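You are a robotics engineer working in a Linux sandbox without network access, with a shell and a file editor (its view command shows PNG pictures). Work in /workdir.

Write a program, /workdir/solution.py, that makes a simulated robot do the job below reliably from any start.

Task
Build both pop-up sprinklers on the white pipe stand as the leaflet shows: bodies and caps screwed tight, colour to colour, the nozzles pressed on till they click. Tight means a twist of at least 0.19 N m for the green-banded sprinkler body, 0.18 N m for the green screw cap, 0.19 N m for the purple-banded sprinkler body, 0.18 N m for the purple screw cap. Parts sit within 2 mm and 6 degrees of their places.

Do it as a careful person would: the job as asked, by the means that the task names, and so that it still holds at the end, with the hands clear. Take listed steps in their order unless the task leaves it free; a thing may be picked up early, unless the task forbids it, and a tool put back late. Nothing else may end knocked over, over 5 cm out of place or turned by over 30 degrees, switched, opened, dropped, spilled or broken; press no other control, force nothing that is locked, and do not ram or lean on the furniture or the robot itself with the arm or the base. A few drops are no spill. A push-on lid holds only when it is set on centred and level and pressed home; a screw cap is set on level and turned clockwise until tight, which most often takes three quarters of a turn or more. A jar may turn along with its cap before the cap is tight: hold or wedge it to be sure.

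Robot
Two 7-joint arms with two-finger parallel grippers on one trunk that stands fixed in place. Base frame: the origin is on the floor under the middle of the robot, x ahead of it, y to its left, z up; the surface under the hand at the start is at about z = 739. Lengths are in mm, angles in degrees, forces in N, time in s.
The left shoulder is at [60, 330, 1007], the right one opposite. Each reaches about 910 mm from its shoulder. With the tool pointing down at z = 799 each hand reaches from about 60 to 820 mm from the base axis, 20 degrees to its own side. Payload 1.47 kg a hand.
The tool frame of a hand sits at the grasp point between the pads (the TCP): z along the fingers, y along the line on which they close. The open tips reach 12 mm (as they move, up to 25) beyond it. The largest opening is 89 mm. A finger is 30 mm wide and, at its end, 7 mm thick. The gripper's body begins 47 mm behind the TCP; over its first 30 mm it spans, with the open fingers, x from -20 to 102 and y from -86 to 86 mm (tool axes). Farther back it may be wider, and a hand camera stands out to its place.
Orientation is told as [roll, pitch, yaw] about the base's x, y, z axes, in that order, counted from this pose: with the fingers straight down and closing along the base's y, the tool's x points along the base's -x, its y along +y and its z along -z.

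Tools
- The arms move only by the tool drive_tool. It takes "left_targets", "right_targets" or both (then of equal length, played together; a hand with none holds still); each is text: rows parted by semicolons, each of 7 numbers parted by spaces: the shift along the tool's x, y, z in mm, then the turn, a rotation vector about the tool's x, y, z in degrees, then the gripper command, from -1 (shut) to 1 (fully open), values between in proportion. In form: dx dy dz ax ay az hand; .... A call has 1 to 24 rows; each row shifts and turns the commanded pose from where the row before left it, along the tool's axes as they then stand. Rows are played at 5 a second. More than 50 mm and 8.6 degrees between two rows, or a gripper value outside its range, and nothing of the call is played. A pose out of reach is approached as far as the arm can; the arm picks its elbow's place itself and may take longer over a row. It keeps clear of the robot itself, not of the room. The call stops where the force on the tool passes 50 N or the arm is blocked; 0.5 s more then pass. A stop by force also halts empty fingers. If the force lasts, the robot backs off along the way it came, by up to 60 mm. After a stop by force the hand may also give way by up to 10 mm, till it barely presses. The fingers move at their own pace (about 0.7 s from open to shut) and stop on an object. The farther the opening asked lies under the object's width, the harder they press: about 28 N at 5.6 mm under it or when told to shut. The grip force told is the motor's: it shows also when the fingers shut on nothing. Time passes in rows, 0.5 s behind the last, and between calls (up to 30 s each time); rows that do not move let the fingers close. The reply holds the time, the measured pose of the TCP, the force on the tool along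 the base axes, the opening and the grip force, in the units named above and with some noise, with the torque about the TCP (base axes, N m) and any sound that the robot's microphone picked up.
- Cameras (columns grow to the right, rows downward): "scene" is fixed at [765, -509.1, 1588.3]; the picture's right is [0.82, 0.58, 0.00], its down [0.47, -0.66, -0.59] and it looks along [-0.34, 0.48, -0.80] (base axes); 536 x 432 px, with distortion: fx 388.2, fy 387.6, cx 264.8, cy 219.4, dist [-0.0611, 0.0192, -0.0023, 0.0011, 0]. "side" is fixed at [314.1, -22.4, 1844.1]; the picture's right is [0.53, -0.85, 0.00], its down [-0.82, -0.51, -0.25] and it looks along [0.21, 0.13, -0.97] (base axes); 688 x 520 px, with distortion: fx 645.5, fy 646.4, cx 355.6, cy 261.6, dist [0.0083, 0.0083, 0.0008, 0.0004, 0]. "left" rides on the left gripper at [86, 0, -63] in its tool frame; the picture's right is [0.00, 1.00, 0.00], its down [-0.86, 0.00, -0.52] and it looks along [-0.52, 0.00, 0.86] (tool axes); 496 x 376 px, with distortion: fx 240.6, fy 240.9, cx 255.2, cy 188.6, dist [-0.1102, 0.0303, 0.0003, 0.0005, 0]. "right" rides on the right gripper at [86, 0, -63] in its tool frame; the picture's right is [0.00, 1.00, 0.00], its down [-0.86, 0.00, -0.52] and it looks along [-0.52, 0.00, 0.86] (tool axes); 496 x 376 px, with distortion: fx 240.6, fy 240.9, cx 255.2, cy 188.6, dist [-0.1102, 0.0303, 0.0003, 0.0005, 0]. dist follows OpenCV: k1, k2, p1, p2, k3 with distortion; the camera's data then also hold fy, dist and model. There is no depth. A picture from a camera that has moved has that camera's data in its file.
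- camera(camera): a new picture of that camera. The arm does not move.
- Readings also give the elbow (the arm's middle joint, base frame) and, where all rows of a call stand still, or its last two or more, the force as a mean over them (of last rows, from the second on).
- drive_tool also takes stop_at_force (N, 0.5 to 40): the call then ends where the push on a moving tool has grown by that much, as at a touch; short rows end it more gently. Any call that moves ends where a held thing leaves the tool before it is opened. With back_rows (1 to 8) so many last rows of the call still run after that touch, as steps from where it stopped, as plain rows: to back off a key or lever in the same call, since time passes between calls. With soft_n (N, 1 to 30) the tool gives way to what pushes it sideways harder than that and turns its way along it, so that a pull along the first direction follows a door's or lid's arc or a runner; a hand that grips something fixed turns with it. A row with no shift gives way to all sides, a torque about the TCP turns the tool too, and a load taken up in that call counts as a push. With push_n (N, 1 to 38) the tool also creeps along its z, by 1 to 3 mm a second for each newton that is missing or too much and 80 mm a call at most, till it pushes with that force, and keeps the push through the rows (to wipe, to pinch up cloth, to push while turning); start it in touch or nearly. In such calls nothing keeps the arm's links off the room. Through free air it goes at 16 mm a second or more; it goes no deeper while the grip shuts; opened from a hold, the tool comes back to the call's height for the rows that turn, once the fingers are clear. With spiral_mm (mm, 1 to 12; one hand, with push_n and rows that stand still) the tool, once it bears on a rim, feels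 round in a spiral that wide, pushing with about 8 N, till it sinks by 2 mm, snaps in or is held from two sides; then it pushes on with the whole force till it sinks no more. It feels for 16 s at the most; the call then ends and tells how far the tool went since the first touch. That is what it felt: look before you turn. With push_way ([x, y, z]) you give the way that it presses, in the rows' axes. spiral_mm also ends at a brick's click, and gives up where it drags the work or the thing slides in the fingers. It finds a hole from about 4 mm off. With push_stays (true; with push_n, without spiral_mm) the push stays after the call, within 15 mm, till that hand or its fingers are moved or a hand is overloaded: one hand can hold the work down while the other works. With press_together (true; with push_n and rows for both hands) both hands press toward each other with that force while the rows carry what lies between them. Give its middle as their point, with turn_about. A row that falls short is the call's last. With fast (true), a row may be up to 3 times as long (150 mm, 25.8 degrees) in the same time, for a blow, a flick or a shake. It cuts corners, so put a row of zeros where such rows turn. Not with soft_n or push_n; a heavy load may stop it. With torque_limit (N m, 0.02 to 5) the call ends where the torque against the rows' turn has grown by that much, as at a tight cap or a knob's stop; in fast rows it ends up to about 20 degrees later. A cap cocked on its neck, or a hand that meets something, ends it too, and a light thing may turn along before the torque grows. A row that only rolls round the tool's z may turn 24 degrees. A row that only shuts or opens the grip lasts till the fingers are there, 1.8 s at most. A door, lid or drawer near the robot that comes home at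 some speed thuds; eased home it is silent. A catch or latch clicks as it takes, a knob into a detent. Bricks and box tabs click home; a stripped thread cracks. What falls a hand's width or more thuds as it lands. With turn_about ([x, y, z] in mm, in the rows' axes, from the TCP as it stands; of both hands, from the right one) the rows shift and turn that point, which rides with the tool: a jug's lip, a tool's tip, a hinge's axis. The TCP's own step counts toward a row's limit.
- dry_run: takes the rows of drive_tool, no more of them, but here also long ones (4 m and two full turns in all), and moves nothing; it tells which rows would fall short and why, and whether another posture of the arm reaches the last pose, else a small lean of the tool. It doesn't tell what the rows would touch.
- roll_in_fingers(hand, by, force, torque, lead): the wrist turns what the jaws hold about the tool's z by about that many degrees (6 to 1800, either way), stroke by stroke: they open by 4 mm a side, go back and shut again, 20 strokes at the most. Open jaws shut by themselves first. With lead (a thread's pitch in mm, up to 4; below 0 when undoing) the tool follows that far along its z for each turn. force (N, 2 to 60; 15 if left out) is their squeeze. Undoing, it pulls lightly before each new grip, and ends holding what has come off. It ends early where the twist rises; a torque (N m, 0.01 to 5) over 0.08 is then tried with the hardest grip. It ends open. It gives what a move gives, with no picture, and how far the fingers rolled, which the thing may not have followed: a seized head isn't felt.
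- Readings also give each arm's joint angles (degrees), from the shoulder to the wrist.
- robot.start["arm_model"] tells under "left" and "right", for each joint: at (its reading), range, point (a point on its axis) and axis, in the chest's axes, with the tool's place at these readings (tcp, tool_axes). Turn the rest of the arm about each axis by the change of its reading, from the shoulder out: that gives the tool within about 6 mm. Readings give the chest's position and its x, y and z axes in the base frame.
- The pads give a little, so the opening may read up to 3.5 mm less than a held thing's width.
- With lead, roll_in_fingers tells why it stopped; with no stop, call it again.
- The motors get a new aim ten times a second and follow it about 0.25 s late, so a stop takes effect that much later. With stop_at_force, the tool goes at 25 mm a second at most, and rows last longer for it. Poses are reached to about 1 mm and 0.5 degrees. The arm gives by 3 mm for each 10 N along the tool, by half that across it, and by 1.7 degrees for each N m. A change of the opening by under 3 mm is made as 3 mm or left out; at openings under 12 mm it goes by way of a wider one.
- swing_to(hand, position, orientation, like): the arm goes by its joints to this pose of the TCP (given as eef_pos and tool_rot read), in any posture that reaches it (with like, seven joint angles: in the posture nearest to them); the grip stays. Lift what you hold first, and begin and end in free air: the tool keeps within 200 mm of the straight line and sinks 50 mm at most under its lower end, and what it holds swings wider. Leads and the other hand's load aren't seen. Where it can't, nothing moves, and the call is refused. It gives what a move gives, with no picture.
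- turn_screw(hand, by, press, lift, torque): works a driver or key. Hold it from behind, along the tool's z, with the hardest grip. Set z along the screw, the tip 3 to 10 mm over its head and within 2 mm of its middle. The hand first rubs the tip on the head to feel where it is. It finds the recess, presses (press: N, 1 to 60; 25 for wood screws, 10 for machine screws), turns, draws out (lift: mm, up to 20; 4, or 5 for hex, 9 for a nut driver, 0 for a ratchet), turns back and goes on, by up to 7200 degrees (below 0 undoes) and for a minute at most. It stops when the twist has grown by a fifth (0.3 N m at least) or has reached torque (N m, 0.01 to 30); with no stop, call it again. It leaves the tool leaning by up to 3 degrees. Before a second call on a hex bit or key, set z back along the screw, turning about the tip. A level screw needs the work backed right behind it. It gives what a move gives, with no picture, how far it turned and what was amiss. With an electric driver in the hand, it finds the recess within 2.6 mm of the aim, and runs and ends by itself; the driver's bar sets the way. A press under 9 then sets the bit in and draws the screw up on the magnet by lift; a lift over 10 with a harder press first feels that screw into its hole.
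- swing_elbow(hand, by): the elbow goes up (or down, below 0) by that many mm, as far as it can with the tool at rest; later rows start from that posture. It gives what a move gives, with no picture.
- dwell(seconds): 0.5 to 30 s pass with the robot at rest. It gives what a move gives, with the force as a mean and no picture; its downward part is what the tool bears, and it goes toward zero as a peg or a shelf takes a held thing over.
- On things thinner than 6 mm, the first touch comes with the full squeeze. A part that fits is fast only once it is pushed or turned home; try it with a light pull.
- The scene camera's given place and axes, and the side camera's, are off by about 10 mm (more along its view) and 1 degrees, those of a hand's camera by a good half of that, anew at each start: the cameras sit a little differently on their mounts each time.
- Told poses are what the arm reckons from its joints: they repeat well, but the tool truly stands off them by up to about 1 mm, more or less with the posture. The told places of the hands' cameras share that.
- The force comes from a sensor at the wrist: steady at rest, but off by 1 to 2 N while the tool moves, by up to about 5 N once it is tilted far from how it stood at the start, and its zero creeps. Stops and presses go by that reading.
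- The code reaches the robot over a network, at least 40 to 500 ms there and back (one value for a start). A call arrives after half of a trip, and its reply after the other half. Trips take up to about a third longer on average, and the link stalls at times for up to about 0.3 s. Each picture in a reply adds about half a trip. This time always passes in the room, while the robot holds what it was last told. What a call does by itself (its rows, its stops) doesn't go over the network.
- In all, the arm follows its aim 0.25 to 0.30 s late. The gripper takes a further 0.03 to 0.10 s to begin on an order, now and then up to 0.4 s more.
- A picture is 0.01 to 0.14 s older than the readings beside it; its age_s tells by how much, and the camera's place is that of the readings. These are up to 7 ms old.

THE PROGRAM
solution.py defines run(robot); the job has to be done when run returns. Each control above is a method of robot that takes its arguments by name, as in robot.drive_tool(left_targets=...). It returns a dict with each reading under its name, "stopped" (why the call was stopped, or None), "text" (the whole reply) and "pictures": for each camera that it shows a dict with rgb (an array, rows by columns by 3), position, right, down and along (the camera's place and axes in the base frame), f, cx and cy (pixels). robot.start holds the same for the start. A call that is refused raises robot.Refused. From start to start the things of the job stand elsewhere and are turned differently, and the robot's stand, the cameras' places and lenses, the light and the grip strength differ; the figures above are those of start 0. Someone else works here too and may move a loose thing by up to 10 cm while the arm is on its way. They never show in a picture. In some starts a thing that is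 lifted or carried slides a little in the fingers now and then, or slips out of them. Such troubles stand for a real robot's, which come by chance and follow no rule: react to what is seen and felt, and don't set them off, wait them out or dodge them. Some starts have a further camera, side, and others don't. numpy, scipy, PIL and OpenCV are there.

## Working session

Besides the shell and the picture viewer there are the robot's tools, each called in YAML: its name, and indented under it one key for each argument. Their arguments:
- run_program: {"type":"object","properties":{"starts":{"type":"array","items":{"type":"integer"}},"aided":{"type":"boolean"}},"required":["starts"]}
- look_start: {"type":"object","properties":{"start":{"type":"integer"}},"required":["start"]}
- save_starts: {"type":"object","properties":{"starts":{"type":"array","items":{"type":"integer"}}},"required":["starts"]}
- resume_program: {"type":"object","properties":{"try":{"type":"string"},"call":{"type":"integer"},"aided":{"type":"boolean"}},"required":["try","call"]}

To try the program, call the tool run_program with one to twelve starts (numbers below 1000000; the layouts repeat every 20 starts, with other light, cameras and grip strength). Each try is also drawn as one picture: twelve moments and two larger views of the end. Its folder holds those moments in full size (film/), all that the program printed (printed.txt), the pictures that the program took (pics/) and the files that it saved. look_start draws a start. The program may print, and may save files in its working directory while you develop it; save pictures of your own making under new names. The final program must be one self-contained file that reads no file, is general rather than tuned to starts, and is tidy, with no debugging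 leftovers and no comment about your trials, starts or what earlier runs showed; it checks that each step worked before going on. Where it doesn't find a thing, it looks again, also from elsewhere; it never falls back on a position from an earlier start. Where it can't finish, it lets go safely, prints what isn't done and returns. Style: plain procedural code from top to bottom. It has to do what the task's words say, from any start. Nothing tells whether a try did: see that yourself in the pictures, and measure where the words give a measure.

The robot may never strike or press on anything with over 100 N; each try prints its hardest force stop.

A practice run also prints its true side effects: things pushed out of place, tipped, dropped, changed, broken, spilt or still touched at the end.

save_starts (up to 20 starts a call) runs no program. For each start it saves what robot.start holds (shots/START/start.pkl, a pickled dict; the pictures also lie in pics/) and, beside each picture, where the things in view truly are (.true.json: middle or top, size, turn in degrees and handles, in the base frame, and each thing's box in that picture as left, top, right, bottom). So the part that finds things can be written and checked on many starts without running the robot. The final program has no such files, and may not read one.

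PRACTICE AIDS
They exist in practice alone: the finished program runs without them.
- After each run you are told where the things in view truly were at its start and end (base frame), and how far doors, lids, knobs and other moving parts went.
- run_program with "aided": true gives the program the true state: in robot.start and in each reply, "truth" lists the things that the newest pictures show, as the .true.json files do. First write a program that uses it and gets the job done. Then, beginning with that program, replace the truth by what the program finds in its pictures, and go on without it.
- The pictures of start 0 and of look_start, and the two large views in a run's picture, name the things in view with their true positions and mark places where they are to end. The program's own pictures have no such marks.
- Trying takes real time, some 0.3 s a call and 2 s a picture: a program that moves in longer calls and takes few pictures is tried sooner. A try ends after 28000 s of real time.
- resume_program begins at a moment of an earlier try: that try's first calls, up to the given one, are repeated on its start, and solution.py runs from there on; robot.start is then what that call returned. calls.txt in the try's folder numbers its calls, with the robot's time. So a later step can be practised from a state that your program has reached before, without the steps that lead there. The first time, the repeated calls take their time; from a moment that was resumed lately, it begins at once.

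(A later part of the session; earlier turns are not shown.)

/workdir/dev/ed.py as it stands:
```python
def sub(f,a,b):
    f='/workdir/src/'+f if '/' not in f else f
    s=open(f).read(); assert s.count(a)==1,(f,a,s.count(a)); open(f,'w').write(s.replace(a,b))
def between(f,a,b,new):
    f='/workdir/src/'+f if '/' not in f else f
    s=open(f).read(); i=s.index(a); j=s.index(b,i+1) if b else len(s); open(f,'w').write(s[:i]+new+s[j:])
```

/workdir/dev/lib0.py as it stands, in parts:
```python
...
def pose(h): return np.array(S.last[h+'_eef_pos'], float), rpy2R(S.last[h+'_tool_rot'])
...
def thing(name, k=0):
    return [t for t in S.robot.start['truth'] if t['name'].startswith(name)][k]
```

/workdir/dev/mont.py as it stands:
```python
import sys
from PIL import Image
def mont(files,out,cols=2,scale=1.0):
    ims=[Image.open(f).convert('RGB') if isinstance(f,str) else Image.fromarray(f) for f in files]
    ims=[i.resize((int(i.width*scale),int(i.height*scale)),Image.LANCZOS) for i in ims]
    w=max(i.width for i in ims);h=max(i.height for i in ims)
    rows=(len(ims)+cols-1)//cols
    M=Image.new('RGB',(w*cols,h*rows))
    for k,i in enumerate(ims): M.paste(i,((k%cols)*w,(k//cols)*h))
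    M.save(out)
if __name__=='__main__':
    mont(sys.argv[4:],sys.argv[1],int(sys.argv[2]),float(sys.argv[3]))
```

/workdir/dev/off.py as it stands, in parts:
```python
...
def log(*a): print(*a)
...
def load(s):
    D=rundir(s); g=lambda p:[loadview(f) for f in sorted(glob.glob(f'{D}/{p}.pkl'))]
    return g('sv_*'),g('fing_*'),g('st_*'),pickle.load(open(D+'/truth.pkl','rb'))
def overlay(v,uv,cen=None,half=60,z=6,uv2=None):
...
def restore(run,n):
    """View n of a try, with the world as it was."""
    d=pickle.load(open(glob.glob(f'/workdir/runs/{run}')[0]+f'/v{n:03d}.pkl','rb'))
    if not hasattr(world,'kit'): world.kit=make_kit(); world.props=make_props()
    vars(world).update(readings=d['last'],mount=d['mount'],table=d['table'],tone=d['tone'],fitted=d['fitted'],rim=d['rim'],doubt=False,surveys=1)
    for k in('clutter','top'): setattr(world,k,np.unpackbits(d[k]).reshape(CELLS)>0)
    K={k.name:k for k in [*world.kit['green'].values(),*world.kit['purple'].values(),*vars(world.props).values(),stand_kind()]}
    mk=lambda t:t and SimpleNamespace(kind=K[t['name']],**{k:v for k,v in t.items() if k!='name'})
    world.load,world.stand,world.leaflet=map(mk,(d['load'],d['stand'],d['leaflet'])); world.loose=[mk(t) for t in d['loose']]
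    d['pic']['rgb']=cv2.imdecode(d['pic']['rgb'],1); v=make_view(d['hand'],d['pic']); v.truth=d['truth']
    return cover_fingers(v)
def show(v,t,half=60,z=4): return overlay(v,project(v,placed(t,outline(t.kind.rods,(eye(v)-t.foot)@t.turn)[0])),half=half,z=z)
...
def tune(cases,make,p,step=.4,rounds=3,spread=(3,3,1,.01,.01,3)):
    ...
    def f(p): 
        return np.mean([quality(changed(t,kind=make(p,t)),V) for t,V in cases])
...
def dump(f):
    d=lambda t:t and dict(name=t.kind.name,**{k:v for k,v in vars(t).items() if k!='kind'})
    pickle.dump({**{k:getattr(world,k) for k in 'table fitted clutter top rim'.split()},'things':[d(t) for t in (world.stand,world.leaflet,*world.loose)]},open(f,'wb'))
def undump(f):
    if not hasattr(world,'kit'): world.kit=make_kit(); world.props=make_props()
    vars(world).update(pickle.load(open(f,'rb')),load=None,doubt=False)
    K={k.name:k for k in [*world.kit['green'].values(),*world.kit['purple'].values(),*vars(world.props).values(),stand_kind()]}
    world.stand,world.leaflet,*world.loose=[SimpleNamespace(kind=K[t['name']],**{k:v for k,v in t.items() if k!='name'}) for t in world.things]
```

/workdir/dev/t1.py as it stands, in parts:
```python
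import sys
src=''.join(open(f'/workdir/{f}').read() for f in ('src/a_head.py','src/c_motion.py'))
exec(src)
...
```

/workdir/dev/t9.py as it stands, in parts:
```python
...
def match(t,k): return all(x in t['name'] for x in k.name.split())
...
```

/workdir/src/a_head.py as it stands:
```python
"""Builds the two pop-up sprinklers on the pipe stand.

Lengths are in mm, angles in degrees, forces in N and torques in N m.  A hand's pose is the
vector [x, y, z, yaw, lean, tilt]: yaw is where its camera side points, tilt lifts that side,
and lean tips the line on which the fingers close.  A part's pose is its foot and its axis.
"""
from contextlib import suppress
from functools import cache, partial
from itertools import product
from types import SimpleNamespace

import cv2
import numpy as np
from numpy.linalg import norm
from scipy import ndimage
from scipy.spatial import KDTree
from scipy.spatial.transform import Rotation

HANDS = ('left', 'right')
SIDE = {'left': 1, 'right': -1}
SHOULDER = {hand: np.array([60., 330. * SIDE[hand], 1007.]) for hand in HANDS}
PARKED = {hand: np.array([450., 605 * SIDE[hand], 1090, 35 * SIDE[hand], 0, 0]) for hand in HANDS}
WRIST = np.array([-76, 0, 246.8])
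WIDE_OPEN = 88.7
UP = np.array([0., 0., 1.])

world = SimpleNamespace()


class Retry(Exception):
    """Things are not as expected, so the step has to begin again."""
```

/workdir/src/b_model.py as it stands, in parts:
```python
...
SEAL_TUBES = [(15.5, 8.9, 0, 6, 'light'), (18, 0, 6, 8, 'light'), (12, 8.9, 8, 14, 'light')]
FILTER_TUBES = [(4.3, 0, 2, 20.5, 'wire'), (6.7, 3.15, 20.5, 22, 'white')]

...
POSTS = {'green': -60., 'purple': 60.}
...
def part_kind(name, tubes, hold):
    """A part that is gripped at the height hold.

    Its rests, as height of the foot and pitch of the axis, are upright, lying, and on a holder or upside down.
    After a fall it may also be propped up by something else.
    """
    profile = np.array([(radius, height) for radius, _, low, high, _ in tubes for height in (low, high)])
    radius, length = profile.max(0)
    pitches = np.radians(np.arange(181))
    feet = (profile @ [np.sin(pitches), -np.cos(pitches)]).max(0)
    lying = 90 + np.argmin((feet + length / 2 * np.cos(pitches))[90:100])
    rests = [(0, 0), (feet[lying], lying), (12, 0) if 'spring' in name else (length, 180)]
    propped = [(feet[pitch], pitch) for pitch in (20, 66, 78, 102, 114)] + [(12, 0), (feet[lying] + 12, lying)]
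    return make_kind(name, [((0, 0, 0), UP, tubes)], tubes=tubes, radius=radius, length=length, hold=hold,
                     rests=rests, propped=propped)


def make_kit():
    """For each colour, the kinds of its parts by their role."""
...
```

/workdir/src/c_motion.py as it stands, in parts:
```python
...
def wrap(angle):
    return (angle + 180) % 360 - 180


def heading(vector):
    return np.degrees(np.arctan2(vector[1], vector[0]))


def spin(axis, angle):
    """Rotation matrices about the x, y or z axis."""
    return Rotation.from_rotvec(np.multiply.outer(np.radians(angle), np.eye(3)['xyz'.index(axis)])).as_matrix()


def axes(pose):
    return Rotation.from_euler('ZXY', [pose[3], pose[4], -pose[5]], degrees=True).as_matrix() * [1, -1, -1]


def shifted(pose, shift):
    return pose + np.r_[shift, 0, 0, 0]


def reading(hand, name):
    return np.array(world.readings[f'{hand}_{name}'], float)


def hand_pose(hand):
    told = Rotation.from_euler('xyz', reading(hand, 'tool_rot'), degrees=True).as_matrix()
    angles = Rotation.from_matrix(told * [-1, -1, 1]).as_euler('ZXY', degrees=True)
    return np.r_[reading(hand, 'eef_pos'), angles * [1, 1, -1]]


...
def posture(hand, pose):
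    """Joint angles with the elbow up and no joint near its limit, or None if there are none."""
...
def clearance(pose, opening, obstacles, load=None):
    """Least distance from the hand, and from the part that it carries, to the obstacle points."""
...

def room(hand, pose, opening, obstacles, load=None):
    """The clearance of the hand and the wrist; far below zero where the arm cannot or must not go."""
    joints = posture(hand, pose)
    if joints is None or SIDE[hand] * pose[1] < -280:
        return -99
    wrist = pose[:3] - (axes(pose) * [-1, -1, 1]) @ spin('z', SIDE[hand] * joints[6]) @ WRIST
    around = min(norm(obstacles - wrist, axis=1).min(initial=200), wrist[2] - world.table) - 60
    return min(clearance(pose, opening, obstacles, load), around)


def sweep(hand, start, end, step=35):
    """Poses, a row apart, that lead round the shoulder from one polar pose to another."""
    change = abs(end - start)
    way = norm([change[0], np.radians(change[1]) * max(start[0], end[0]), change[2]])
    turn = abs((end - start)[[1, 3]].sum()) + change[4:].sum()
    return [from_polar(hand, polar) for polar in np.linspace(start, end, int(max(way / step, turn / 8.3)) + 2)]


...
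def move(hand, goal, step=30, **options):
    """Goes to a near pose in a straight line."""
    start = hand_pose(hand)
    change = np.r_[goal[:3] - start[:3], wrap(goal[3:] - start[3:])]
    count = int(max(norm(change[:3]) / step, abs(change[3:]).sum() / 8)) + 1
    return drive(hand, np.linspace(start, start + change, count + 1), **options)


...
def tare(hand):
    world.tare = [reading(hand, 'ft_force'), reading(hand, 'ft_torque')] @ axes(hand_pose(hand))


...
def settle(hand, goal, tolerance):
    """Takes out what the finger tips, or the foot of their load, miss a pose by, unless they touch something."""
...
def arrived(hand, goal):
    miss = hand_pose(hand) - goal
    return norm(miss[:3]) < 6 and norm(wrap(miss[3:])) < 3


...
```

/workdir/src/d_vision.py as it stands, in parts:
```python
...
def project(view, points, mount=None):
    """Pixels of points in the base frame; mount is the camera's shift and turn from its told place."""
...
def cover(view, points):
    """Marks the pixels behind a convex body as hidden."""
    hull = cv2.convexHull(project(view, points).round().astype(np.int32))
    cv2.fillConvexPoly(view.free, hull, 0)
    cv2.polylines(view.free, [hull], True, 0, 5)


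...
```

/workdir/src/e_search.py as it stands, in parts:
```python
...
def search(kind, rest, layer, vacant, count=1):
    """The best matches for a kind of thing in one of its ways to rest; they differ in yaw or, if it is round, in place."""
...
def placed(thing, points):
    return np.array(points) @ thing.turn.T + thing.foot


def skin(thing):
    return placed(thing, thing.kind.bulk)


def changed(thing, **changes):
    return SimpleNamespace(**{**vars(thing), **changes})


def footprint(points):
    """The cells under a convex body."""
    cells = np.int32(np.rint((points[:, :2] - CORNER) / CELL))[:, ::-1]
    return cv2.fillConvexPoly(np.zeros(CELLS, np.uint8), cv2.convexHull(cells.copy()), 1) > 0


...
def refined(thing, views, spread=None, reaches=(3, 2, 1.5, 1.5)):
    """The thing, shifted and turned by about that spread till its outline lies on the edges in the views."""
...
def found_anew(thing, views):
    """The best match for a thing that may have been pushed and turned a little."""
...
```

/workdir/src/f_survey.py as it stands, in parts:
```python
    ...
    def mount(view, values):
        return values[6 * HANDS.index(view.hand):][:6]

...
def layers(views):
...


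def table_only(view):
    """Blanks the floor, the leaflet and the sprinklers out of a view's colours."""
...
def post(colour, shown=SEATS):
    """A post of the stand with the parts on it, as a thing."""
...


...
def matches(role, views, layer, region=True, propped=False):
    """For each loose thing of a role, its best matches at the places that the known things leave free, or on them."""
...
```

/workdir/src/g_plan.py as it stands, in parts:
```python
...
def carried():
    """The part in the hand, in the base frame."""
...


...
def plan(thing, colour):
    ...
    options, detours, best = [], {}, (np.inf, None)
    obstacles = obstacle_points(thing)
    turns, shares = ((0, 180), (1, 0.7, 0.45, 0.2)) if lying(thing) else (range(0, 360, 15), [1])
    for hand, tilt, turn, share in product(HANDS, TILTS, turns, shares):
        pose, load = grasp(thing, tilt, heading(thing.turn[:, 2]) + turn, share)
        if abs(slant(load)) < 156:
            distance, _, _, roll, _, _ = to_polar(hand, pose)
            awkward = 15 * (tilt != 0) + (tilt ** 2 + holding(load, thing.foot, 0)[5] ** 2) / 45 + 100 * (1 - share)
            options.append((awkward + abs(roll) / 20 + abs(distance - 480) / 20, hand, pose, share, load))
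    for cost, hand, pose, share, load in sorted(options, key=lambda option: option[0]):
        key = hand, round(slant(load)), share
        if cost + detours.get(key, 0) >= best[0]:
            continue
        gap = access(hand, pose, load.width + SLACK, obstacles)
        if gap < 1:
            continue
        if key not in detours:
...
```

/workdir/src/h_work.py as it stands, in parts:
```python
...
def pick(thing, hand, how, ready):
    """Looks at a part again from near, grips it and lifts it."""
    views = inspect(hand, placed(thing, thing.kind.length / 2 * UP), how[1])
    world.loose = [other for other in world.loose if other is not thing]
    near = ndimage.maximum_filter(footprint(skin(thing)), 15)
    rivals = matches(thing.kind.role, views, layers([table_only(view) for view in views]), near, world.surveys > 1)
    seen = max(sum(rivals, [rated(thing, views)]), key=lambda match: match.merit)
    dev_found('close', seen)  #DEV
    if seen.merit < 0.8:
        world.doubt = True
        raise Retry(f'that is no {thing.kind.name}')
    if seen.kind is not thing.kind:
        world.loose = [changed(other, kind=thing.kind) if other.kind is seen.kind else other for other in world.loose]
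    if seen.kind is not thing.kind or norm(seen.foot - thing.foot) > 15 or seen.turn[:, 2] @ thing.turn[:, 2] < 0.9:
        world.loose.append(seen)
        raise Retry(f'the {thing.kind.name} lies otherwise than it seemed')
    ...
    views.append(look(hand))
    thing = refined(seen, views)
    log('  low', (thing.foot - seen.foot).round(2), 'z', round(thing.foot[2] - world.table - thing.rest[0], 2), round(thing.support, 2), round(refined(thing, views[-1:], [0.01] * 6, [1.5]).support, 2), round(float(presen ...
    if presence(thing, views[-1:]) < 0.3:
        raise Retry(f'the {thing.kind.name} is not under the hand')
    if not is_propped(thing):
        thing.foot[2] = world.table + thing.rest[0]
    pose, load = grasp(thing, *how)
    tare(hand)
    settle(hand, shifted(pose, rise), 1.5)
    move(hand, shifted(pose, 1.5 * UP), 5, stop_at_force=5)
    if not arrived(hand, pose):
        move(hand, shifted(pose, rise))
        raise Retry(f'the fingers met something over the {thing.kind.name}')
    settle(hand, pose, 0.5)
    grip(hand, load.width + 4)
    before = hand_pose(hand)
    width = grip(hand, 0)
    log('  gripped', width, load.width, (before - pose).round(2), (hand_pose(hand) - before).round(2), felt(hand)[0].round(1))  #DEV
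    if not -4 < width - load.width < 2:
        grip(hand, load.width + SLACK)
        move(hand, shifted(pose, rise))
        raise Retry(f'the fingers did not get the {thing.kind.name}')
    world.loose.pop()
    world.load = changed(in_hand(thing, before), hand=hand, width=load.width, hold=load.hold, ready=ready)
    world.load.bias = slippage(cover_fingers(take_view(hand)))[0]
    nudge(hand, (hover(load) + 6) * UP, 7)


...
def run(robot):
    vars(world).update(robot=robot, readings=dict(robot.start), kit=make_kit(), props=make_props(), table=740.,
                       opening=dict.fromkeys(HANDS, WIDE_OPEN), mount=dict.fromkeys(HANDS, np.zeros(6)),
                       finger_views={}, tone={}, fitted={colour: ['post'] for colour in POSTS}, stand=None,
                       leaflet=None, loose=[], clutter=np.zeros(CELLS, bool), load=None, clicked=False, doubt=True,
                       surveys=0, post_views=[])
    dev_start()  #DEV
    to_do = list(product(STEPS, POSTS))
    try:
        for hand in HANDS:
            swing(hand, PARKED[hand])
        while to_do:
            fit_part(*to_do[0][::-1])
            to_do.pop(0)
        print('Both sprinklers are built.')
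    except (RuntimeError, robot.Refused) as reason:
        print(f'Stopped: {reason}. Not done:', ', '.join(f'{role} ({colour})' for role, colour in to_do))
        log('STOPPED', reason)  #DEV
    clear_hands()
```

```bash
cd /workdir && cat > dev/t31.py <<'EOF'
exec(open('/workdir/dev/off.py').read())
for n in (177,178):
    v=restore('022_start71',n); h='left'
    p=hand_pose(h); J=reading(h,'joint angles'); E=reading(h,'elbow'); Jp=posture(h,p)
    W=p[:3]-(axes(p)*[-1,-1,1])@spin('z',SIDE[h]*J[6])@WRIST
    Wp=p[:3]-(axes(p)*[-1,-1,1])@spin('z',SIDE[h]*Jp[6])@WRIST
    O=skin(world.stand); S=np.linspace(W,E,50); d=norm(O[:,None]-S,axis=2); i,j=np.unravel_index(d.argmin(),d.shape)
    print(p,'\n',J,Jp,'\n',E,W,Wp,d.min(),O[i],S[j],j)
EOF
OMP_NUM_THREADS=1 python3 dev/t31.py; ls runs/022_start71/film; grep -n '248[5-9]' runs/022_start71/calls.txt | cut -c1-120 | head
```

```text
[627.2  -18.   803.6  -70.88  -0.28  44.9 ] 
 [-13.7  49.9  47.4 107.4  22.1   7.2 -79.3] [  18.36   38.18   10.19  101.4    74.3    25.64 -111.35] 
 [ 309.1  351.1 1167.9] [497.08 131.86 968.82] [510.59 105.22 998.3 ] 84.70046596679842 [446.84 159.38 905.88] [493.25 136.33 972.89] 1
[623.4  -19.7  777.6  -69.43   1.31  46.22] 
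 [-14.7  55.   49.3 109.   20.6  -0.2 -81.6] [  -5.49   48.86   41.37  104.39   57.03    5.97 -109.6 ] 
 [ 321.   357.1 1147.1] [484.22 126.58 938.59] [495.91 103.92 965.09] 56.18495995406062 [445.47 156.88 905.88] [474.23 140.7  951.35] 3
00_0s.png
01_86s.png
02_259s.png
03_668s.png
04_1144s.png
05_1564s.png
06_2151s.png
07_2933s.png
08_3798s.png
09_4673s.png
10_5456s.png
11_6147s.png
1506:1506 2485.5 s drive_tool
1507:1507 2486.3 s drive_tool
1508:1508 2487.2 s drive_tool
1509:1509 2488.0 s drive_tool
1510:1510 2488.8 s drive_tool
1511:1511 2489.8 s drive_tool
2485:2485 4221.9 s drive_tool
2486:2486 4223.3 s drive_tool
2487:2487 4224.4 s dwell
2488:2488 4224.4 s camera
```

```bash
cd /workdir && cat dev/t19.py | head -60; cp -r src /tmp/src_old; (OMP_NUM_THREADS=1 timeout 550 python3 dev/t19.py 21 22 23 24 25 26 32 33 36 37 > /tmp/o1.txt 2>&1 &  OMP_NUM_THREADS=1 timeout 550 python3 dev/t19.py 45 46 47 48 49 55 70 71 74 78 79 > /tmp/o2.txt 2>&1; wait); cat /tmp/o1.txt /tmp/o2.txt | cut -c1-200 | head -50
```

```text
exec(open('/workdir/dev/off.py').read())
log=lambda *a:None
def way(ld,goal):
    t=time.time(); c=low_way(ld,goal); P=[p for leg in zip(c,c[1:]) for p in sweep(ld.hand,*leg,12)[1:]]; ob=obstacle_points()
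    if not c: print('   NO WAY',ld.kind.name); return
    F=np.array([(p[:3]+placed(ld,ld.kind.bulk)@axes(p).T)[:,2].min()-world.table for p in P]); g=[room(ld.hand,p,ld.width,ob,ld) for p in P]
    if min(g)==-99:
        k=np.argmin(g); need=max(to_polar(ld.hand,p)[0]-raised(ld.hand,to_polar(ld.hand,p),0,False)[0] for p in P); print('  ',ld.kind.name,'unreach',g.count(-99),to_polar(ld.hand,P[k]).round(),round(need)); g=[40 if x==-99 else x for x in g]
    if V or min(g[5:])<8: print('  ',ld.kind.name,round(time.time()-t,1),len(P),'gap',round(min(g)),np.argmin(g),''.join('0123456789ABCDEF'[int(f//20)] for f in F))
V=os.environ.get('V')
for s in sys.argv[1:]:
    undump(f'/workdir/worlds/{s}.pkl'); out=[]; t0=time.time()
    for role,colour in product(STEPS,POSTS):
        line=[]
        for k in range(6):
            th=find(world.kit[colour][role],colour)
            try: hand,how,ready=plan(th,colour)
            except Retry: line.append('FAIL'); world.loose=[o for o in world.loose if o is not th]; break
            pose,ld=grasp(th,*how); gap=access(hand,pose,ld.width+SLACK,obstacle_points(th))
            world.loose=[o for o in world.loose if o is not th]
            line.append(f"{hand[0]}{how[0]:.0f}"+(f"s{how[2]}" if how[2]<1 else '')+(f"g{gap:.0f}" if gap<8 else '')+(f"y{len(work_yaws(hand,ld,colour))}" if ready and len(work_yaws(hand,ld,colour))<8 else ''))
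            ld.hand=hand; hand_pose=lambda h:shifted(pose,(hover(ld)+6)*UP)
            if ready:
                ys=work_yaws(hand,ld,colour); way(ld,over_post(ld,colour,ys[0 if role in('body','cap') else len(ys)//2],25)); break
            spot,yaw=staging(hand,ld,colour,th.foot); p=holding(ld,spot,yaw); rest=ld.kind.rests[not can_stand(ld)]
            way(ld,holding(ld,spot+hover(ld)*UP,yaw))
            world.loose.append(changed(th,foot=spot,rest=rest,turn=spin('z',heading(axes(p)@ld.turn[:,2]))@spin('y',rest[1])))
        if line[0][1:]!='0' or len(line)>1: out.append(colour[0]+'.'+role+':'+'>'.join(line))
        world.fitted[colour].append(role); world.stand.kind=stand_kind()
    print(s,round(time.time()-t0),*out,flush=True)
21 72 g.body:l55>l0 p.body:l-35s0.45>l0 p.stem:l8 p.nozzle:r8>l0
22 95 g.body:l45>l0 p.body:r35>l0 p.stem:l8 g.seal:r0>l0 g.filter:l28 p.nozzle:r0>l0
23 66 g.body:l45>l0 p.body:r-28s0.7>r0 g.stem:l35 p.stem:r8 g.cap:l16>l0
24 90 g.body:l8>l35>l0 p.body:l45>r0
25 60 g.body:l45>r0 p.body:r45>r0 g.stem:l16y7 p.stem:r8y5 g.spring:l8y7 p.spring:r8y7 g.filter:r0g7 p.filter:l35y4
26 81 g.body:l-28s0.7>l0 p.body:r-35>l0 g.stem:l-8 g.seal:r0>l0 g.filter:r8y5 g.nozzle:l-16>l0
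32 62 g.body:l-35>l0 p.body:r35s0.7>l45>r0 p.stem:r8y5 p.spring:r8y7 p.nozzle:r28>r0
45 79 g.body:l45>r0 p.body:r45>r0 g.stem:l16y7 p.stem:r8y5 g.spring:l8y7 p.spring:r8y7 g.filter:r0g7 p.filter:l0>r45y3
46 88 g.body:l-28s0.7>l0 p.body:r-35>l0 g.stem:l-8 p.spring:r8 g.seal:r0>l0 g.filter:r8y5 g.nozzle:l-16>l0
47 72 g.body:l-35>l0 p.body:r-35>l0 p.spring:r-8
48 70 g.body:l-35>l0 p.body:r45>l0 g.seal:l-16>l0 p.filter:r-8
49 71 g.body:l35>l0 p.body:r45>r0 g.spring:l-8 p.cap:r16>l0
   purple body unreach 3 [478.  37. 856. -47.   0.  51.] 8
55 62 g.body:l0>l45>l0 p.body:r-28s0.45>r0 g.stem:l8 p.stem:r8y5 g.filter:l-28g7
70 68 g.body:l45>l0 p.body:l45>r0 p.stem:r8y7 p.spring:r-8y2 p.filter:r8
```

```bash
cd /workdir && cat > /tmp/e.py <<'EOF'
exec(open('/workdir/dev/ed.py').read())
between('c_motion.py','def room(','def sweep(','''def room(hand, pose, opening, obstacles, load=None):
    """The clearance of the hand and the forearm; far below zero where the arm cannot or must not go.

    The wrist's housing stands out sideways, so it hangs lower the more the hand is tilted.
    """
    joints = posture(hand, pose)
    if joints is None or SIDE[hand] * pose[1] < -280:
        return -99
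    wrist = (axes(pose) * [-1, -1, 1]) @ spin('z', SIDE[hand] * joints[6])
    forearm = pose[:3] - (WRIST + np.outer([0, 70, 140], spin('y', -joints[5])[:, 2])) @ wrist.T
    around = min(cdist(obstacles, forearm).min(initial=200), forearm[0, 2] - world.table + 20)
    return min(clearance(pose, opening, obstacles, load), around - 60 - abs(pose[5]))


''')
sub('a_head.py','from scipy.spatial.transform','from scipy.spatial.distance import cdist\nfrom scipy.spatial.transform')
sub('b_model.py','lying = 90 + np.argmin((feet + length / 2 * np.cos(pitches))[90:100])','lying = 81 + np.argmin((feet + length / 2 * np.cos(pitches))[81:100])')
EOF
python3 /tmp/e.py; cat > dev/t32.py <<'EOF'
exec(open('/workdir/dev/off.py').read())
K=make_kit()
for c in K:
    for k in K[c].values(): print(k.name,np.round(k.rests[1],1),end='; ')
EOF
python3 dev/t32.py; (OMP_NUM_THREADS=1 timeout 560 python3 dev/t19.py 21 22 23 24 25 26 32 > /tmp/n1.txt 2>&1 &  OMP_NUM_THREADS=1 timeout 560 python3 dev/t19.py 45 46 47 48 49 55 70 > /tmp/n2.txt 2>&1; wait); cat /tmp/n1.txt /tmp/n2.txt | cut -c1-200 | head -50
```

```text
post [11.5 81. ]; green body [18.2 90. ]; short stem [15.2 94. ]; short spring [11.2 90. ]; green cap [22.8 90. ]; yellow nozzle [10.4 90. ]; seal [16.8 81. ]; filter [ 4.2 83. ]; post [11.5 81. ]; purple body [18.2 90. ]; tall stem [15.1 93. ]; tall spring [11.2 90. ]; purple cap [22.8 90. ]; red nozzle [10.4 90. ]; seal [16.8 81. ]; filter [ 4.2 83. ]; 21 76 g.body:l55>l0 p.body:l-35s0.45>l0 p.stem:l8 p.nozzle:r8>l0
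22 101 g.body:l45>l0 p.body:r35>l0 p.stem:l8 g.seal:r0>l0 g.filter:l28 p.nozzle:r0>l0
23 78 g.body:l45>l0 p.body:r-28s0.7>r0 g.stem:l35 p.stem:r8 g.cap:l16>l0
24 98 g.body:l8>l35>l0 p.body:l45>r0
25 64 g.body:l45>r0 p.body:r45>r0 g.stem:l16y7 p.stem:r8y5 g.spring:l8y7 p.spring:r8y7 g.filter:r0g7 p.filter:l35y4
26 89 g.body:l-28s0.7>l0 p.body:r-35>l0 g.stem:l-8 g.seal:r0>l0 g.filter:r8y5 g.nozzle:l-16>l0
45 78 g.body:l45>r0 p.body:r45>r0 g.stem:l16y7 p.stem:r8y5 g.spring:l8y7 p.spring:r8y7 g.filter:r0g7 p.filter:l0>l35y4
46 91 g.body:l-28s0.7>l0 p.body:r-35>l0 g.stem:l-8 p.spring:r8 g.seal:r0>l0 g.filter:r8y5 g.nozzle:l-16>l0
47 84 g.body:l-35>l0 p.body:r-35>l0 p.spring:r-8
48 76 g.body:l-35>l0 p.body:r45>l0 g.seal:l-16>l0 p.filter:r-8
49 73 g.body:l35>l0 p.body:r45>r0 g.spring:l-8 p.cap:r16>l0
55 65 g.body:l0>l45>l0 p.body:r-28s0.45>r0 g.stem:l8 p.stem:r8y5 g.filter:l-28g7
70 74 g.body:l45>l0 p.body:l45>r0 p.stem:r8y7 p.spring:r-8y2 p.filter:r8
```

```bash
cd /workdir && grep -n 'close filter\|TRUTH nozzle filter' runs/022_start65/log.txt runs/022_start67/log.txt | cut -c1-150; cat > dev/t33.py <<'EOF'
exec(open('/workdir/dev/off.py').read())
ims=[]
for run,ns in (('022_start71',(160,164,168,172,176)),('022_start65',(134,138,142))):
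  for n in ns:
    V=[restore(run,k) for k in (n-1,n)]; T=[t for v in V for t in v.truth if 'filter' in t['name'] and t['tilt']>45]
    if not T: print('no truth'); continue
    t=T[0]; th=min([x for x in world.loose if x.kind.role=='filter'],key=lambda x:norm(x.foot-t['centre']))
    world.loose=[o for o in world.loose if o is not th]
    near=ndimage.maximum_filter(footprint(skin(th)),15)
    R=matches('filter',V,layers([table_only(v) for v in V]),near,False)[0]
    R.sort(key=lambda m:-m.merit)
    print(run,n,t['yaw'],[(m.rest[1],round(heading(m.turn[:,2])),round(m.support,2),round(m.merit,2),round(norm(placed(m,11*UP)-t['centre']),1)) for m in R[:4]])
    ims.append(show(V[1],R[0],half=24,z=8))
mont(ims,'v/a.png',4,1)
EOF
OMP_NUM_THREADS=1 python3 dev/t33.py | sed 's/np.float64//g; s/np.int64//g'
```

```text
runs/022_start65/log.txt:218:[2053 p120]    close filter [ 488. -347.  745.] 0 score 0.71 0.94 1.72 err 0.3 
runs/022_start65/log.txt:227:[2118 p124]   TRUTH nozzle filter [613.0, -91.0, 881.0] -53.0 0 [870.0, 892.0]
runs/022_start65/log.txt:233:[2157 p127]    close filter [535. 152. 740.] 90 score 0.83 0.73 1.55 err 0.2 
runs/022_start65/log.txt:242:[2206 p131]   TRUTH nozzle filter [495.0, -19.0, 738.0] -152.0 82 [728.0, 749.0]
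runs/022_start65/log.txt:246:[2230 p134]    close filter [494. -18. 740.] 90 score 0.83 0.61 1.47 err 1.5 
runs/022_start65/log.txt:252:[2274 p138]    close filter [495. -19. 740.] 90 score 0.86 0.68 1.45 err 0.5 
runs/022_start65/log.txt:258:[2303 p142]    close filter [495. -20. 740.] 90 score 0.87 0.61 1.47 err 1.0 
runs/022_start65/log.txt:273:[2412 p146]   TRUTH nozzle filter [620.0, 27.0, 916.0] 131.0 0 [905.0, 927.0]
runs/022_start67/log.txt:241:[2120 p138]    close filter [484. 476. 752.] 0 score 0.75 0.96 1.76 err 0.5 
runs/022_start67/log.txt:250:[2190 p142]   TRUTH nozzle filter [539.0, 69.0, 889.0] 125.0 0 [878.0, 900.0]
runs/022_start67/log.txt:258:[2237 p147]    close filter [ 368. -393.  751.] 0 score 0.76 0.96 1.78 err 0.3 
runs/022_start67/log.txt:259:[2243 p148]   TRUTH nozzle filter [315.0, -402.0, 752.0] -83.0 0 [741.0, 763.0]
runs/022_start67/log.txt:278:[2433 p168]    close filter [ 315. -401.  751.] 0 score 0.85 0.95 1.77 err 0.6 
runs/022_start67/log.txt:284:[2469 p171]   TRUTH nozzle filter [304.0, -388.0, 746.0] -86.0 82 [736.0, 756.0]
runs/022_start67/log.txt:300:[2692 p196]    close filter [ 305. -388.  748.] 90 score 0.72 0.69 1.4 err 0.7 
runs/022_start67/log.txt:309:[2746 p200]   TRUTH nozzle filter [407.0, -223.0, 746.0] -67.0 82 [736.0, 756.0]
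runs/022_start67/log.txt:313:[2772 p203]    close filter [ 408. -223.  747.] 90 score 0.72 0.77 1.56 err 1.0 
runs/022_start67/log.txt:326:[2855 p207]   TRUTH nozzle filter [528.0, -50.0, 924.0] 121.0 1 [913.0, 935.0]
022_start71 160 -152.0 [((83), 113, (0.64), (1.43), (1.3)), ((83), -93, (0.57), (1.35), (3.2)), ((83), -62, (0.55), (1.32), (2.0)), ((83), 92, (0.58), (1.31), (1.3))]
022_start71 164 -152.0 [((83), 115, (0.69), (1.53), (1.0)), ((83), -62, (0.59), (1.38), (1.7)), ((83), -90, (0.59), (1.37), (3.5)), (0, -80, (0.72), (1.35), (7.3))]
022_start71 168 -152.0 [((83), 114, (0.66), (1.46), (1.0)), (0, 71, (0.78), (1.44), (6.7)), ((83), -91, (0.57), (1.37), (3.7)), ((83), -62, (0.56), (1.33), (2.0))]
022_start71 172 -152.0 [((83), 115, (0.67), (1.6), (1.2)), ((83), -62, (0.57), (1.43), (2.2)), ((83), 93, (0.53), (1.33), (1.4)), ((83), -94, (0.5), (1.28), (2.7))]
022_start71 176 -152.0 [((83), 115, (0.71), (1.51), (1.0)), ((83), -62, (0.6), (1.37), (1.5)), ((83), -89, (0.58), (1.35), (3.4)), (0, 56, (0.68), (1.32), (7.5))]
022_start65 134 -152.0 [((83), -65, (0.6), (1.41), (1.5)), ((83), 106, (0.63), (1.41), (1.5)), ((83), 97, (0.57), (1.34), (1.5)), (0, 96, (0.63), (1.31), (6.6))]
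022_start65 138 -152.0 [((83), 109, (0.68), (1.51), (1.0)), ((83), -68, (0.56), (1.39), (1.3)), ((83), -97, (0.51), (1.32), (1.9)), ((83), 92, (0.53), (1.3), (1.2))]
022_start65 142 -152.0 [((83), 109, (0.69), (1.53), (1.1)), ((83), 97, (0.63), (1.42), (1.5)), ((83), -64, (0.59), (1.38), (1.5)), (0, -150, (0.64), (1.31), (7.8))]
```

View /workdir/v/a.png

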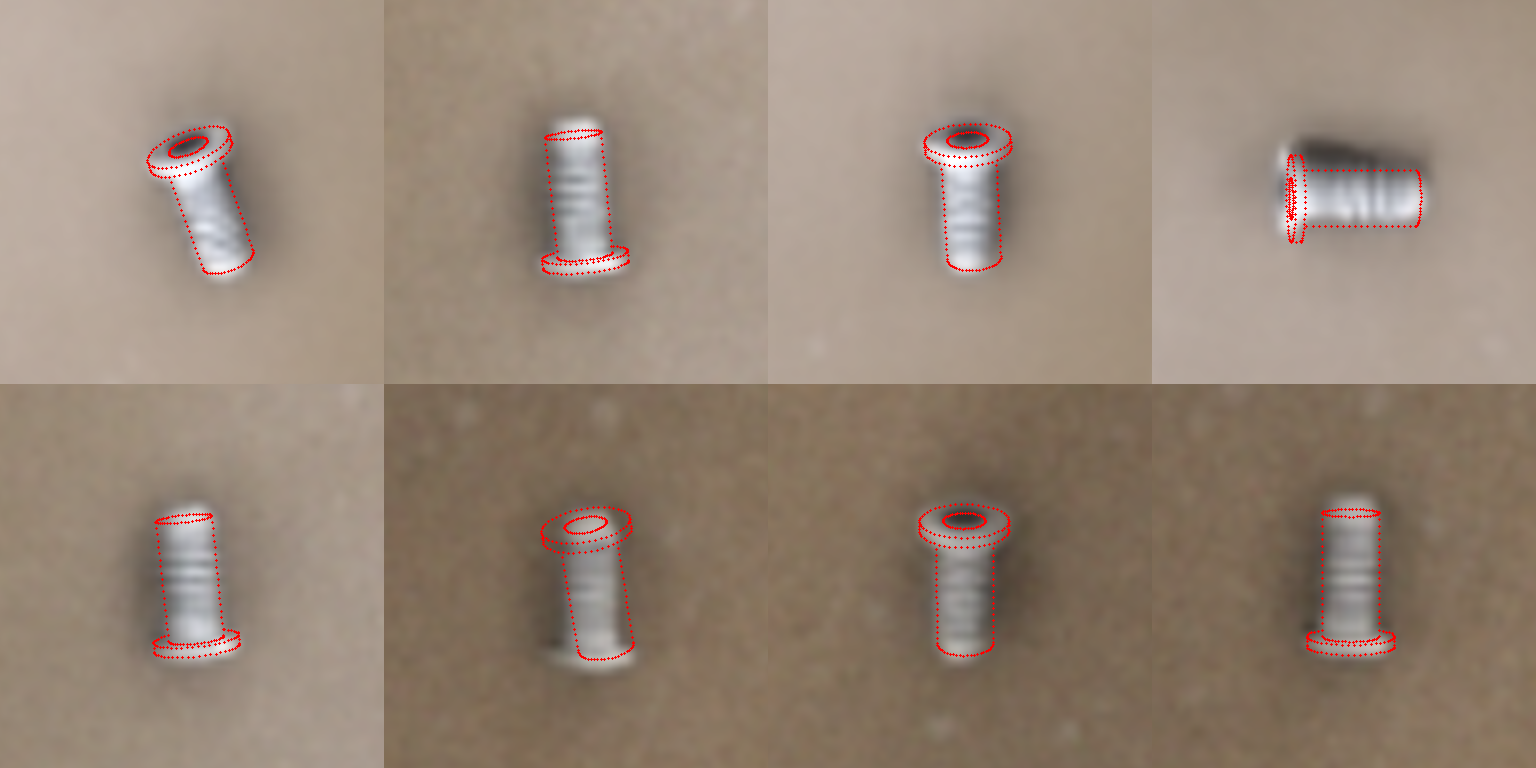

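```bash
cd /workdir && cat > dev/t34.py <<'EOF'
exec(open('/workdir/dev/off.py').read())
cases=[]
for run,ns in (('022_start71',(142,160,164,168,172,176)),('022_start65',(120,127,134,138,142)),('022_start67',(138,147,196,203))):
  for n in ns:
    V=[restore(run,k) for k in (n-1,n)]; T=[t for v in V for t in v.truth if 'filter' in t['name']]
    t=min(T,key=lambda t:norm(np.cross(t['centre']-V[1].pose[:3],axes(V[1].pose)[:,2])))
    k=world.kit['green']['filter']; rest=k.rests[t['tilt']>45]
    best=None
    for dy in (-90,):
        turn=spin('z',t['yaw']+dy)@spin('y',rest[1]); foot=np.array(t['centre'])-turn[:,2]*11; foot[2]=world.table+rest[0]
        th=SimpleNamespace(kind=k,rest=rest,turn=turn,foot=foot)
    # bake mounts into the views
    for v in V:
        m=world.mount[v.hand]; v.place=v.place+v.turn@m[:3]; v.turn=v.turn@cv2.Rodrigues(np.radians(m[3:]))[0]
    cases.append((th,V))
world.mount=dict.fromkeys(HANDS,np.zeros(6))
pickle.dump([({k:v for k,v in vars(t).items() if k!='kind'},V) for t,V in cases],open('/tmp/fc.pkl','wb'))
for t,V in cases:
    r=refined(t,V,(3,3,1,.01,.01,3),(6,4,3,2,1.5)); print(t.rest[1],round(r.support,2),(r.foot-t.foot).round(1),round(heading(r.turn[:,2])-heading(t.turn[:,2])))
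mk=lambda p,t:part_kind('filter',[(p[0],0,p[1],p[2],'wire'),(p[3],p[4],p[2],p[5],'white')],20)
L=[c for c in cases if c[0].rest[1]]
tune(L,mk,[4.3,0.5,20.5,6.7,3.15,22],step=.4)
tune([c for c in cases if not c[0].rest[1]],mk,[4.3,0.5,20.5,6.7,3.15,22],step=.4)
EOF
OMP_NUM_THREADS=1 python3 dev/t34.py | sed 's/np.float64//g; s/np.int64//g'
```

```text
0 0.95 [-0.   0.3 -0.9] 15
83 0.67 [-1.1  0.3  0.3] -3
83 0.68 [-0.7  0.4  0. ] -2
83 0.67 [-0.5  0.4  0.2] -1
83 0.73 [-1.  -0.3 -0.6] -2
83 0.67 [-0.5  0.1  0.6] -2
0 0.95 [ 0.2 -0.1 -0.2] 145
83 0.68 [-0.3  0.2  0.8] -5
83 0.66 [-1.6 -0.3  1.4] -7
83 0.69 [-0.9 -1.2 -0.7] -6
83 0.66 [-1.1 -0.3  1.6] -6
0 0.96 [0.1 0.4 0.1] -133
0 0.95 [-0.2 -0.2 -0.2] 57
83 0.77 [0.8 0.1 0. ] -3
83 0.75 [ 0.9 -0.1  0.6] -2
[ 3.9   0.5  19.7   6.3   3.55 22.  ] 0.588
[ 3.7   0.3  19.9   6.1   3.55 22.  ] 0.66
[ 3.43  0.3  19.9   5.97  3.55 22.  ] 0.678
[ 4.3   1.3  21.7   6.7   2.75 21.6 ] 0.871
[ 4.3   1.1  21.5   6.7   2.95 21.6 ] 0.889
[ 4.43  1.5  21.37  6.7   2.95 21.6 ] 0.889
```

```bash
cd /workdir && cat > dev/t35.py <<'EOF'
exec(open('/workdir/dev/off.py').read())
ims=[]
for run,n in (('022_start65',143),('022_start65',145),('022_start71',177),('022_start67',199)):
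    v=restore(run,n)
    th=carried() if world.load else world.loose[-1]
    c=project(v,placed(th,11*UP)); ims.append(overlay(v,np.zeros((0,2)),c,half=36,z=5))
mont(ims,'v/a.png',4,1)
EOF
OMP_NUM_THREADS=1 python3 dev/t35.py
```

```text
(no output)
```

View /workdir/v/a.png

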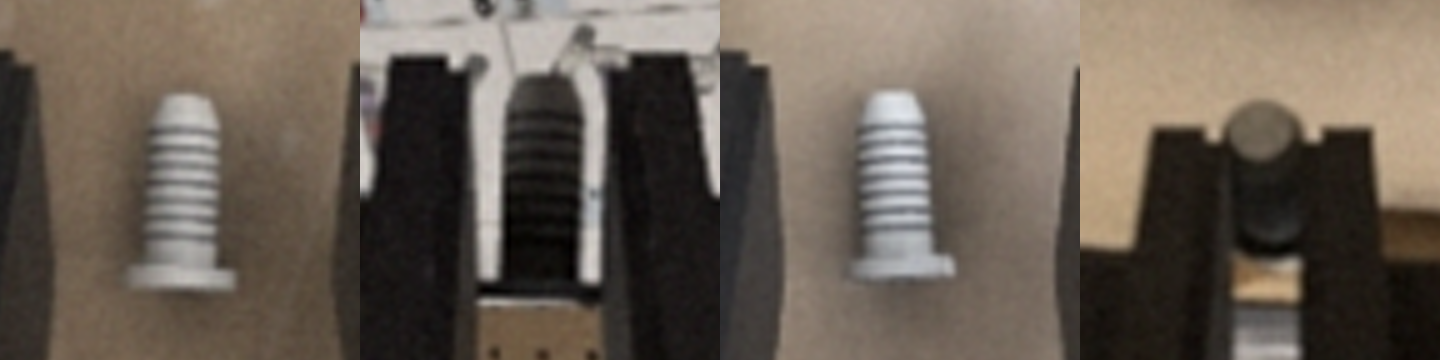

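```bash
cd /workdir && cat > dev/t36.py <<'EOF'
exec(open('/workdir/dev/off.py').read())
world.mount=dict.fromkeys(HANDS,np.zeros(6))
C=pickle.load(open('/tmp/fc.pkl','rb'))
for tubes in ([(4.3,0,2,20.5,'wire'),(6.7,3.15,20.5,22,'white')],[(3,0,0,.1,'wire'),(4.3,0,3,20,'wire'),(6.7,3.15,20,22,'white')],[(3,0,0,.1,'wire'),(4.3,0,3,20.5,'wire'),(6.7,3.15,20.5,22,'white')],[(3.3,0,0,.1,'wire'),(4.3,0,3,20.5,'wire'),(6.6,3.15,20.5,22,'white')],[(3.3,0,0,3,'wire'),(4.3,0,3,20.5,'wire'),(6.6,3.15,20.5,22,'white')],[(3.,0,0,.1,'wire'),(4.2,0,3,20.5,'wire'),(6.5,3.15,20.5,22,'white')]):
    k=part_kind('filter',tubes,20); out=[]
    for d,V in C:
        t=SimpleNamespace(kind=k,**d); r=refined(t,V,None,(6,4,3,2,1.5))
        if t.rest[1]:
            turn=spin('z',180)@t.turn; f=refined(changed(t,turn=turn,foot=placed(t,11*UP)-11*turn[:,2]),V,None,(6,4,3,2,1.5)); out.append(f'{r.support:.2f}/{f.support:.2f}')
        else: out.append(f'{r.support:.2f}')
    print(k.rests[1][1],*out)
EOF
OMP_NUM_THREADS=1 python3 dev/t36.py
```

```text
83 0.95 0.67/0.55 0.68/0.60 0.68/0.54 0.68/0.61 0.69/0.62 0.95 0.71/0.52 0.64/0.60 0.69/0.55 0.66/0.53 0.96 0.95 0.76/0.58 0.79/0.56
82 0.95 0.80/0.63 0.79/0.67 0.75/0.60 0.83/0.72 0.81/0.65 0.94 0.83/0.58 0.77/0.62 0.77/0.65 0.76/0.60 0.96 0.95 0.85/0.70 0.88/0.70
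82 0.95 0.77/0.64 0.79/0.67 0.71/0.63 0.78/0.76 0.78/0.68 0.94 0.79/0.56 0.77/0.63 0.75/0.65 0.76/0.59 0.96 0.95 0.81/0.67 0.83/0.67
82 0.94 0.78/0.63 0.82/0.67 0.72/0.65 0.76/0.74 0.79/0.70 0.94 0.78/0.58 0.76/0.66 0.75/0.65 0.75/0.58 0.96 0.95 0.80/0.66 0.84/0.68
82 0.94 0.75/0.64 0.74/0.66 0.70/0.60 0.75/0.69 0.77/0.65 0.94 0.73/0.66 0.70/0.68 0.70/0.58 0.71/0.66 0.96 0.95 0.82/0.59 0.81/0.67
82 0.95 0.80/0.63 0.83/0.67 0.74/0.65 0.78/0.75 0.82/0.69 0.94 0.79/0.57 0.78/0.65 0.76/0.66 0.76/0.59 0.96 0.95 0.80/0.67 0.84/0.67
```

```bash
cd /workdir && cat > /tmp/e.py <<'EOF'
exec(open('/workdir/dev/ed.py').read())
sub('b_model.py',"[(4.3, 0, 2, 20.5, 'wire'), (6.7, 3.15, 20.5, 22, 'white')]","[(3, 0, 0, 0.1, 'wire'), (4.3, 0, 3, 20, 'wire'), (6.7, 3.15, 20, 22, 'white')]")
sub('h_work.py',"key=lambda match: match.merit)\n    dev_found","key=lambda match: match.merit + match.turn[:, 2] @ thing.turn[:, 2] / 40)\n    dev_found")
sub('h_work.py',"""    tare(hand)
    settle(hand, shifted(pose, rise), 1.5)
""","""    world.misses.append(pose)
    tare(hand)
    settle(hand, shifted(pose, rise), 1.5)
""")
sub('h_work.py',"""    if not arrived(hand, pose):
        move(hand, shifted(pose, rise))
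        raise Retry(f'the fingers met something over the {thing.kind.name}')""","""    if not arrived(hand, pose) or 'leant' in world.readings['text']:
        move(hand, shifted(pose, rise))
        raise Retry(f'the {hand} arm met something on its way to the {thing.kind.name}')""")
sub('h_work.py',"    world.loose.pop()\n","    world.loose.pop()\n    world.misses.pop()\n")
sub('h_work.py',"post_views=[])","post_views=[], misses=[])")
sub('g_plan.py',"""            options.append((awkward + abs(roll) / 20 + abs(distance - 480) / 20, hand, pose, share, load))""",
"""            failed = sum(norm(np.r_[(pose - miss)[:3], wrap(pose - miss)[3:]]) < 25 for miss in world.misses)
            options.append((awkward + 60 * failed + (abs(roll) + abs(distance - 480)) / 20, hand, pose, share, load))""")
sub('/workdir/dev/off.py',"load=None,doubt=False)","load=None,doubt=False,misses=[])")
sub('/workdir/dev/off.py',"doubt=False,surveys=1)","doubt=False,surveys=1,misses=[])")
EOF
python3 /tmp/e.py; cat > dev/t37.py <<'EOF'
exec(open('/workdir/dev/off.py').read())
import re
for run in sys.argv[1:]:
    out=[]
    for l in open(f'/workdir/runs/{run}/log.txt'):
        if '  aim' not in l: continue
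        n=int(re.search(r' p(\d+)\]',l).group(1)); v=restore(run,n); cover(v,placed(carried(),world.load.kind.bulk*[1.2,1.2,1]))
        s=found_anew(world.stand,[v]); c=min(POSTS,key=lambda c:norm((post(c).foot-carried().foot)[:2]))
        d=placed(s,(POSTS[c],0,0))-placed(world.stand,(POSTS[c],0,0))
        out.append(f'{norm(d[:2]):.1f}/{s.merit:.2f}')
    print(run,*out)
EOF
OMP_NUM_THREADS=1 python3 dev/t37.py 022_start71 022_start65 022_start60 & OMP_NUM_THREADS=1 python3 dev/t37.py 022_start67 022_start68 022_start69; wait
```

```text
022_start71 0.1/1.63 0.3/1.61 0.1/1.44 0.1/1.38 0.2/1.47 0.6/1.38 0.2/1.36 0.1/1.30 0.3/1.46 0.2/1.49 18.4/0.88 0.2/1.34
022_start65 0.2/1.61 0.6/1.65 0.2/1.48 0.3/1.43 0.3/1.39 0.8/1.50 0.4/1.30 0.6/1.27 0.6/1.19 0.6/1.44 0.8/1.27 0.8/1.16 0.3/1.43 0.2/1.37
022_start60 0.5/1.57 0.7/1.73 0.1/1.52 0.6/1.43 0.5/1.38 0.4/1.41 0.6/1.29 0.3/1.32 0.3/1.46 0.3/1.44 0.3/1.39 0.4/1.26 0.4/1.36 0.9/1.36
022_start67 0.4/1.59 0.4/1.73 0.3/1.37 0.1/1.36 0.2/1.32 0.0/1.35 0.3/1.32 0.4/1.22 0.4/1.46 0.2/1.41 0.5/1.32 0.6/1.12 0.5/1.28 0.2/1.31
022_start68 0.2/1.55 0.2/1.75 0.4/1.38 0.5/1.37 0.1/1.37 0.3/1.37 0.4/1.32 0.4/1.32 0.3/1.41 0.3/1.48 0.2/1.43 0.5/1.40 0.4/1.40 0.1/1.28
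022_start69 0.5/1.61 0.4/1.62 0.2/1.42 0.3/1.46 0.2/1.39 0.4/1.47 0.1/1.32 0.1/1.37 0.3/1.45 0.1/1.43 0.2/1.36 0.1/1.38 0.1/1.30 0.2/1.36
```

```bash
cd /workdir && python3 - <<'EOF'
import glob,re,numpy as np
R=[]
for f in glob.glob('runs/02[0-2]*/log.txt')+glob.glob('runs/019*/log.txt'):
    L=open(f).read().split('\n'); name=''
    for l in L:
        if ' close ' in l: name=l.split('close ')[1].split('[')[0]
        if '  low [' in l:
            x=l.split(' z ')[1].split()
            if len(x)==4: R.append((float(x[2]),float(x[1]),float(x[3]),name,f[5:16],l[:12]))
R.sort(); print(len(R)); [print(r) for r in R[:22]]
EOF
```

```text
382
(0.0, 0.63, 0.0, 'filter ', '019_start36', '[1774 p132] ')
(0.05, 0.54, 0.0, 'green body ', '019_start24', '[221 p19]   ')
(0.06, 0.56, 0.15, 'purple cap ', '019_start26', '[2410 p149] ')
(0.07, 0.56, 0.03, 'purple body ', '019_start23', '[451 p35]   ')
(0.07, 0.68, 0.0, 'seal ', '019_start22', '[1109 p87]  ')
(0.08, 0.53, 0.0, 'purple body ', '020_start77', '[456 p35]   ')
(0.13, 0.62, 0.07, 'green body ', '022_start71', '[174 p19]   ')
(0.13, 0.68, 0.0, 'filter ', '022_start67', '[2243 p148] ')
(0.3, 0.41, 1.0, 'green body ', '021_start70', '[493 p42]   ')
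(0.41, 0.56, 0.76, 'red nozzle ', '019_start24', '[3850 p237] ')
(0.44, 0.64, 1.0, 'seal ', '022_start60', '[1717 p128] ')
(0.45, 0.67, 0.99, 'green body ', '021_start79', '[177 p19]   ')
(0.46, 0.81, 1.0, 'seal ', '022_start67', '[1428 p103] ')
(0.47, 0.62, 1.0, 'green body ', '020_start77', '[175 p19]   ')
(0.47, 0.63, 0.9, 'filter ', '019_start24', '[3560 p219] ')
(0.48, 0.6, 0.88, 'filter ', '019_start24', '[3489 p214] ')
(0.49, 0.72, 1.0, 'green cap ', '019_start33', '[1654 p144] ')
(0.52, 0.5, 0.94, 'purple body ', '019_start24', '[923 p66]   ')
(0.52, 0.66, 0.99, 'filter ', '019_start26', '[3276 p209] ')
(0.52, 0.67, 0.59, 'short spring ', '021_start70', '[1833 p108] ')
(0.54, 0.69, 0.98, 'short spring ', '019_start32', '[1148 p76]  ')
(0.56, 0.84, 1.0, 'seal ', '022_start68', '[1634 p99]  ')
```

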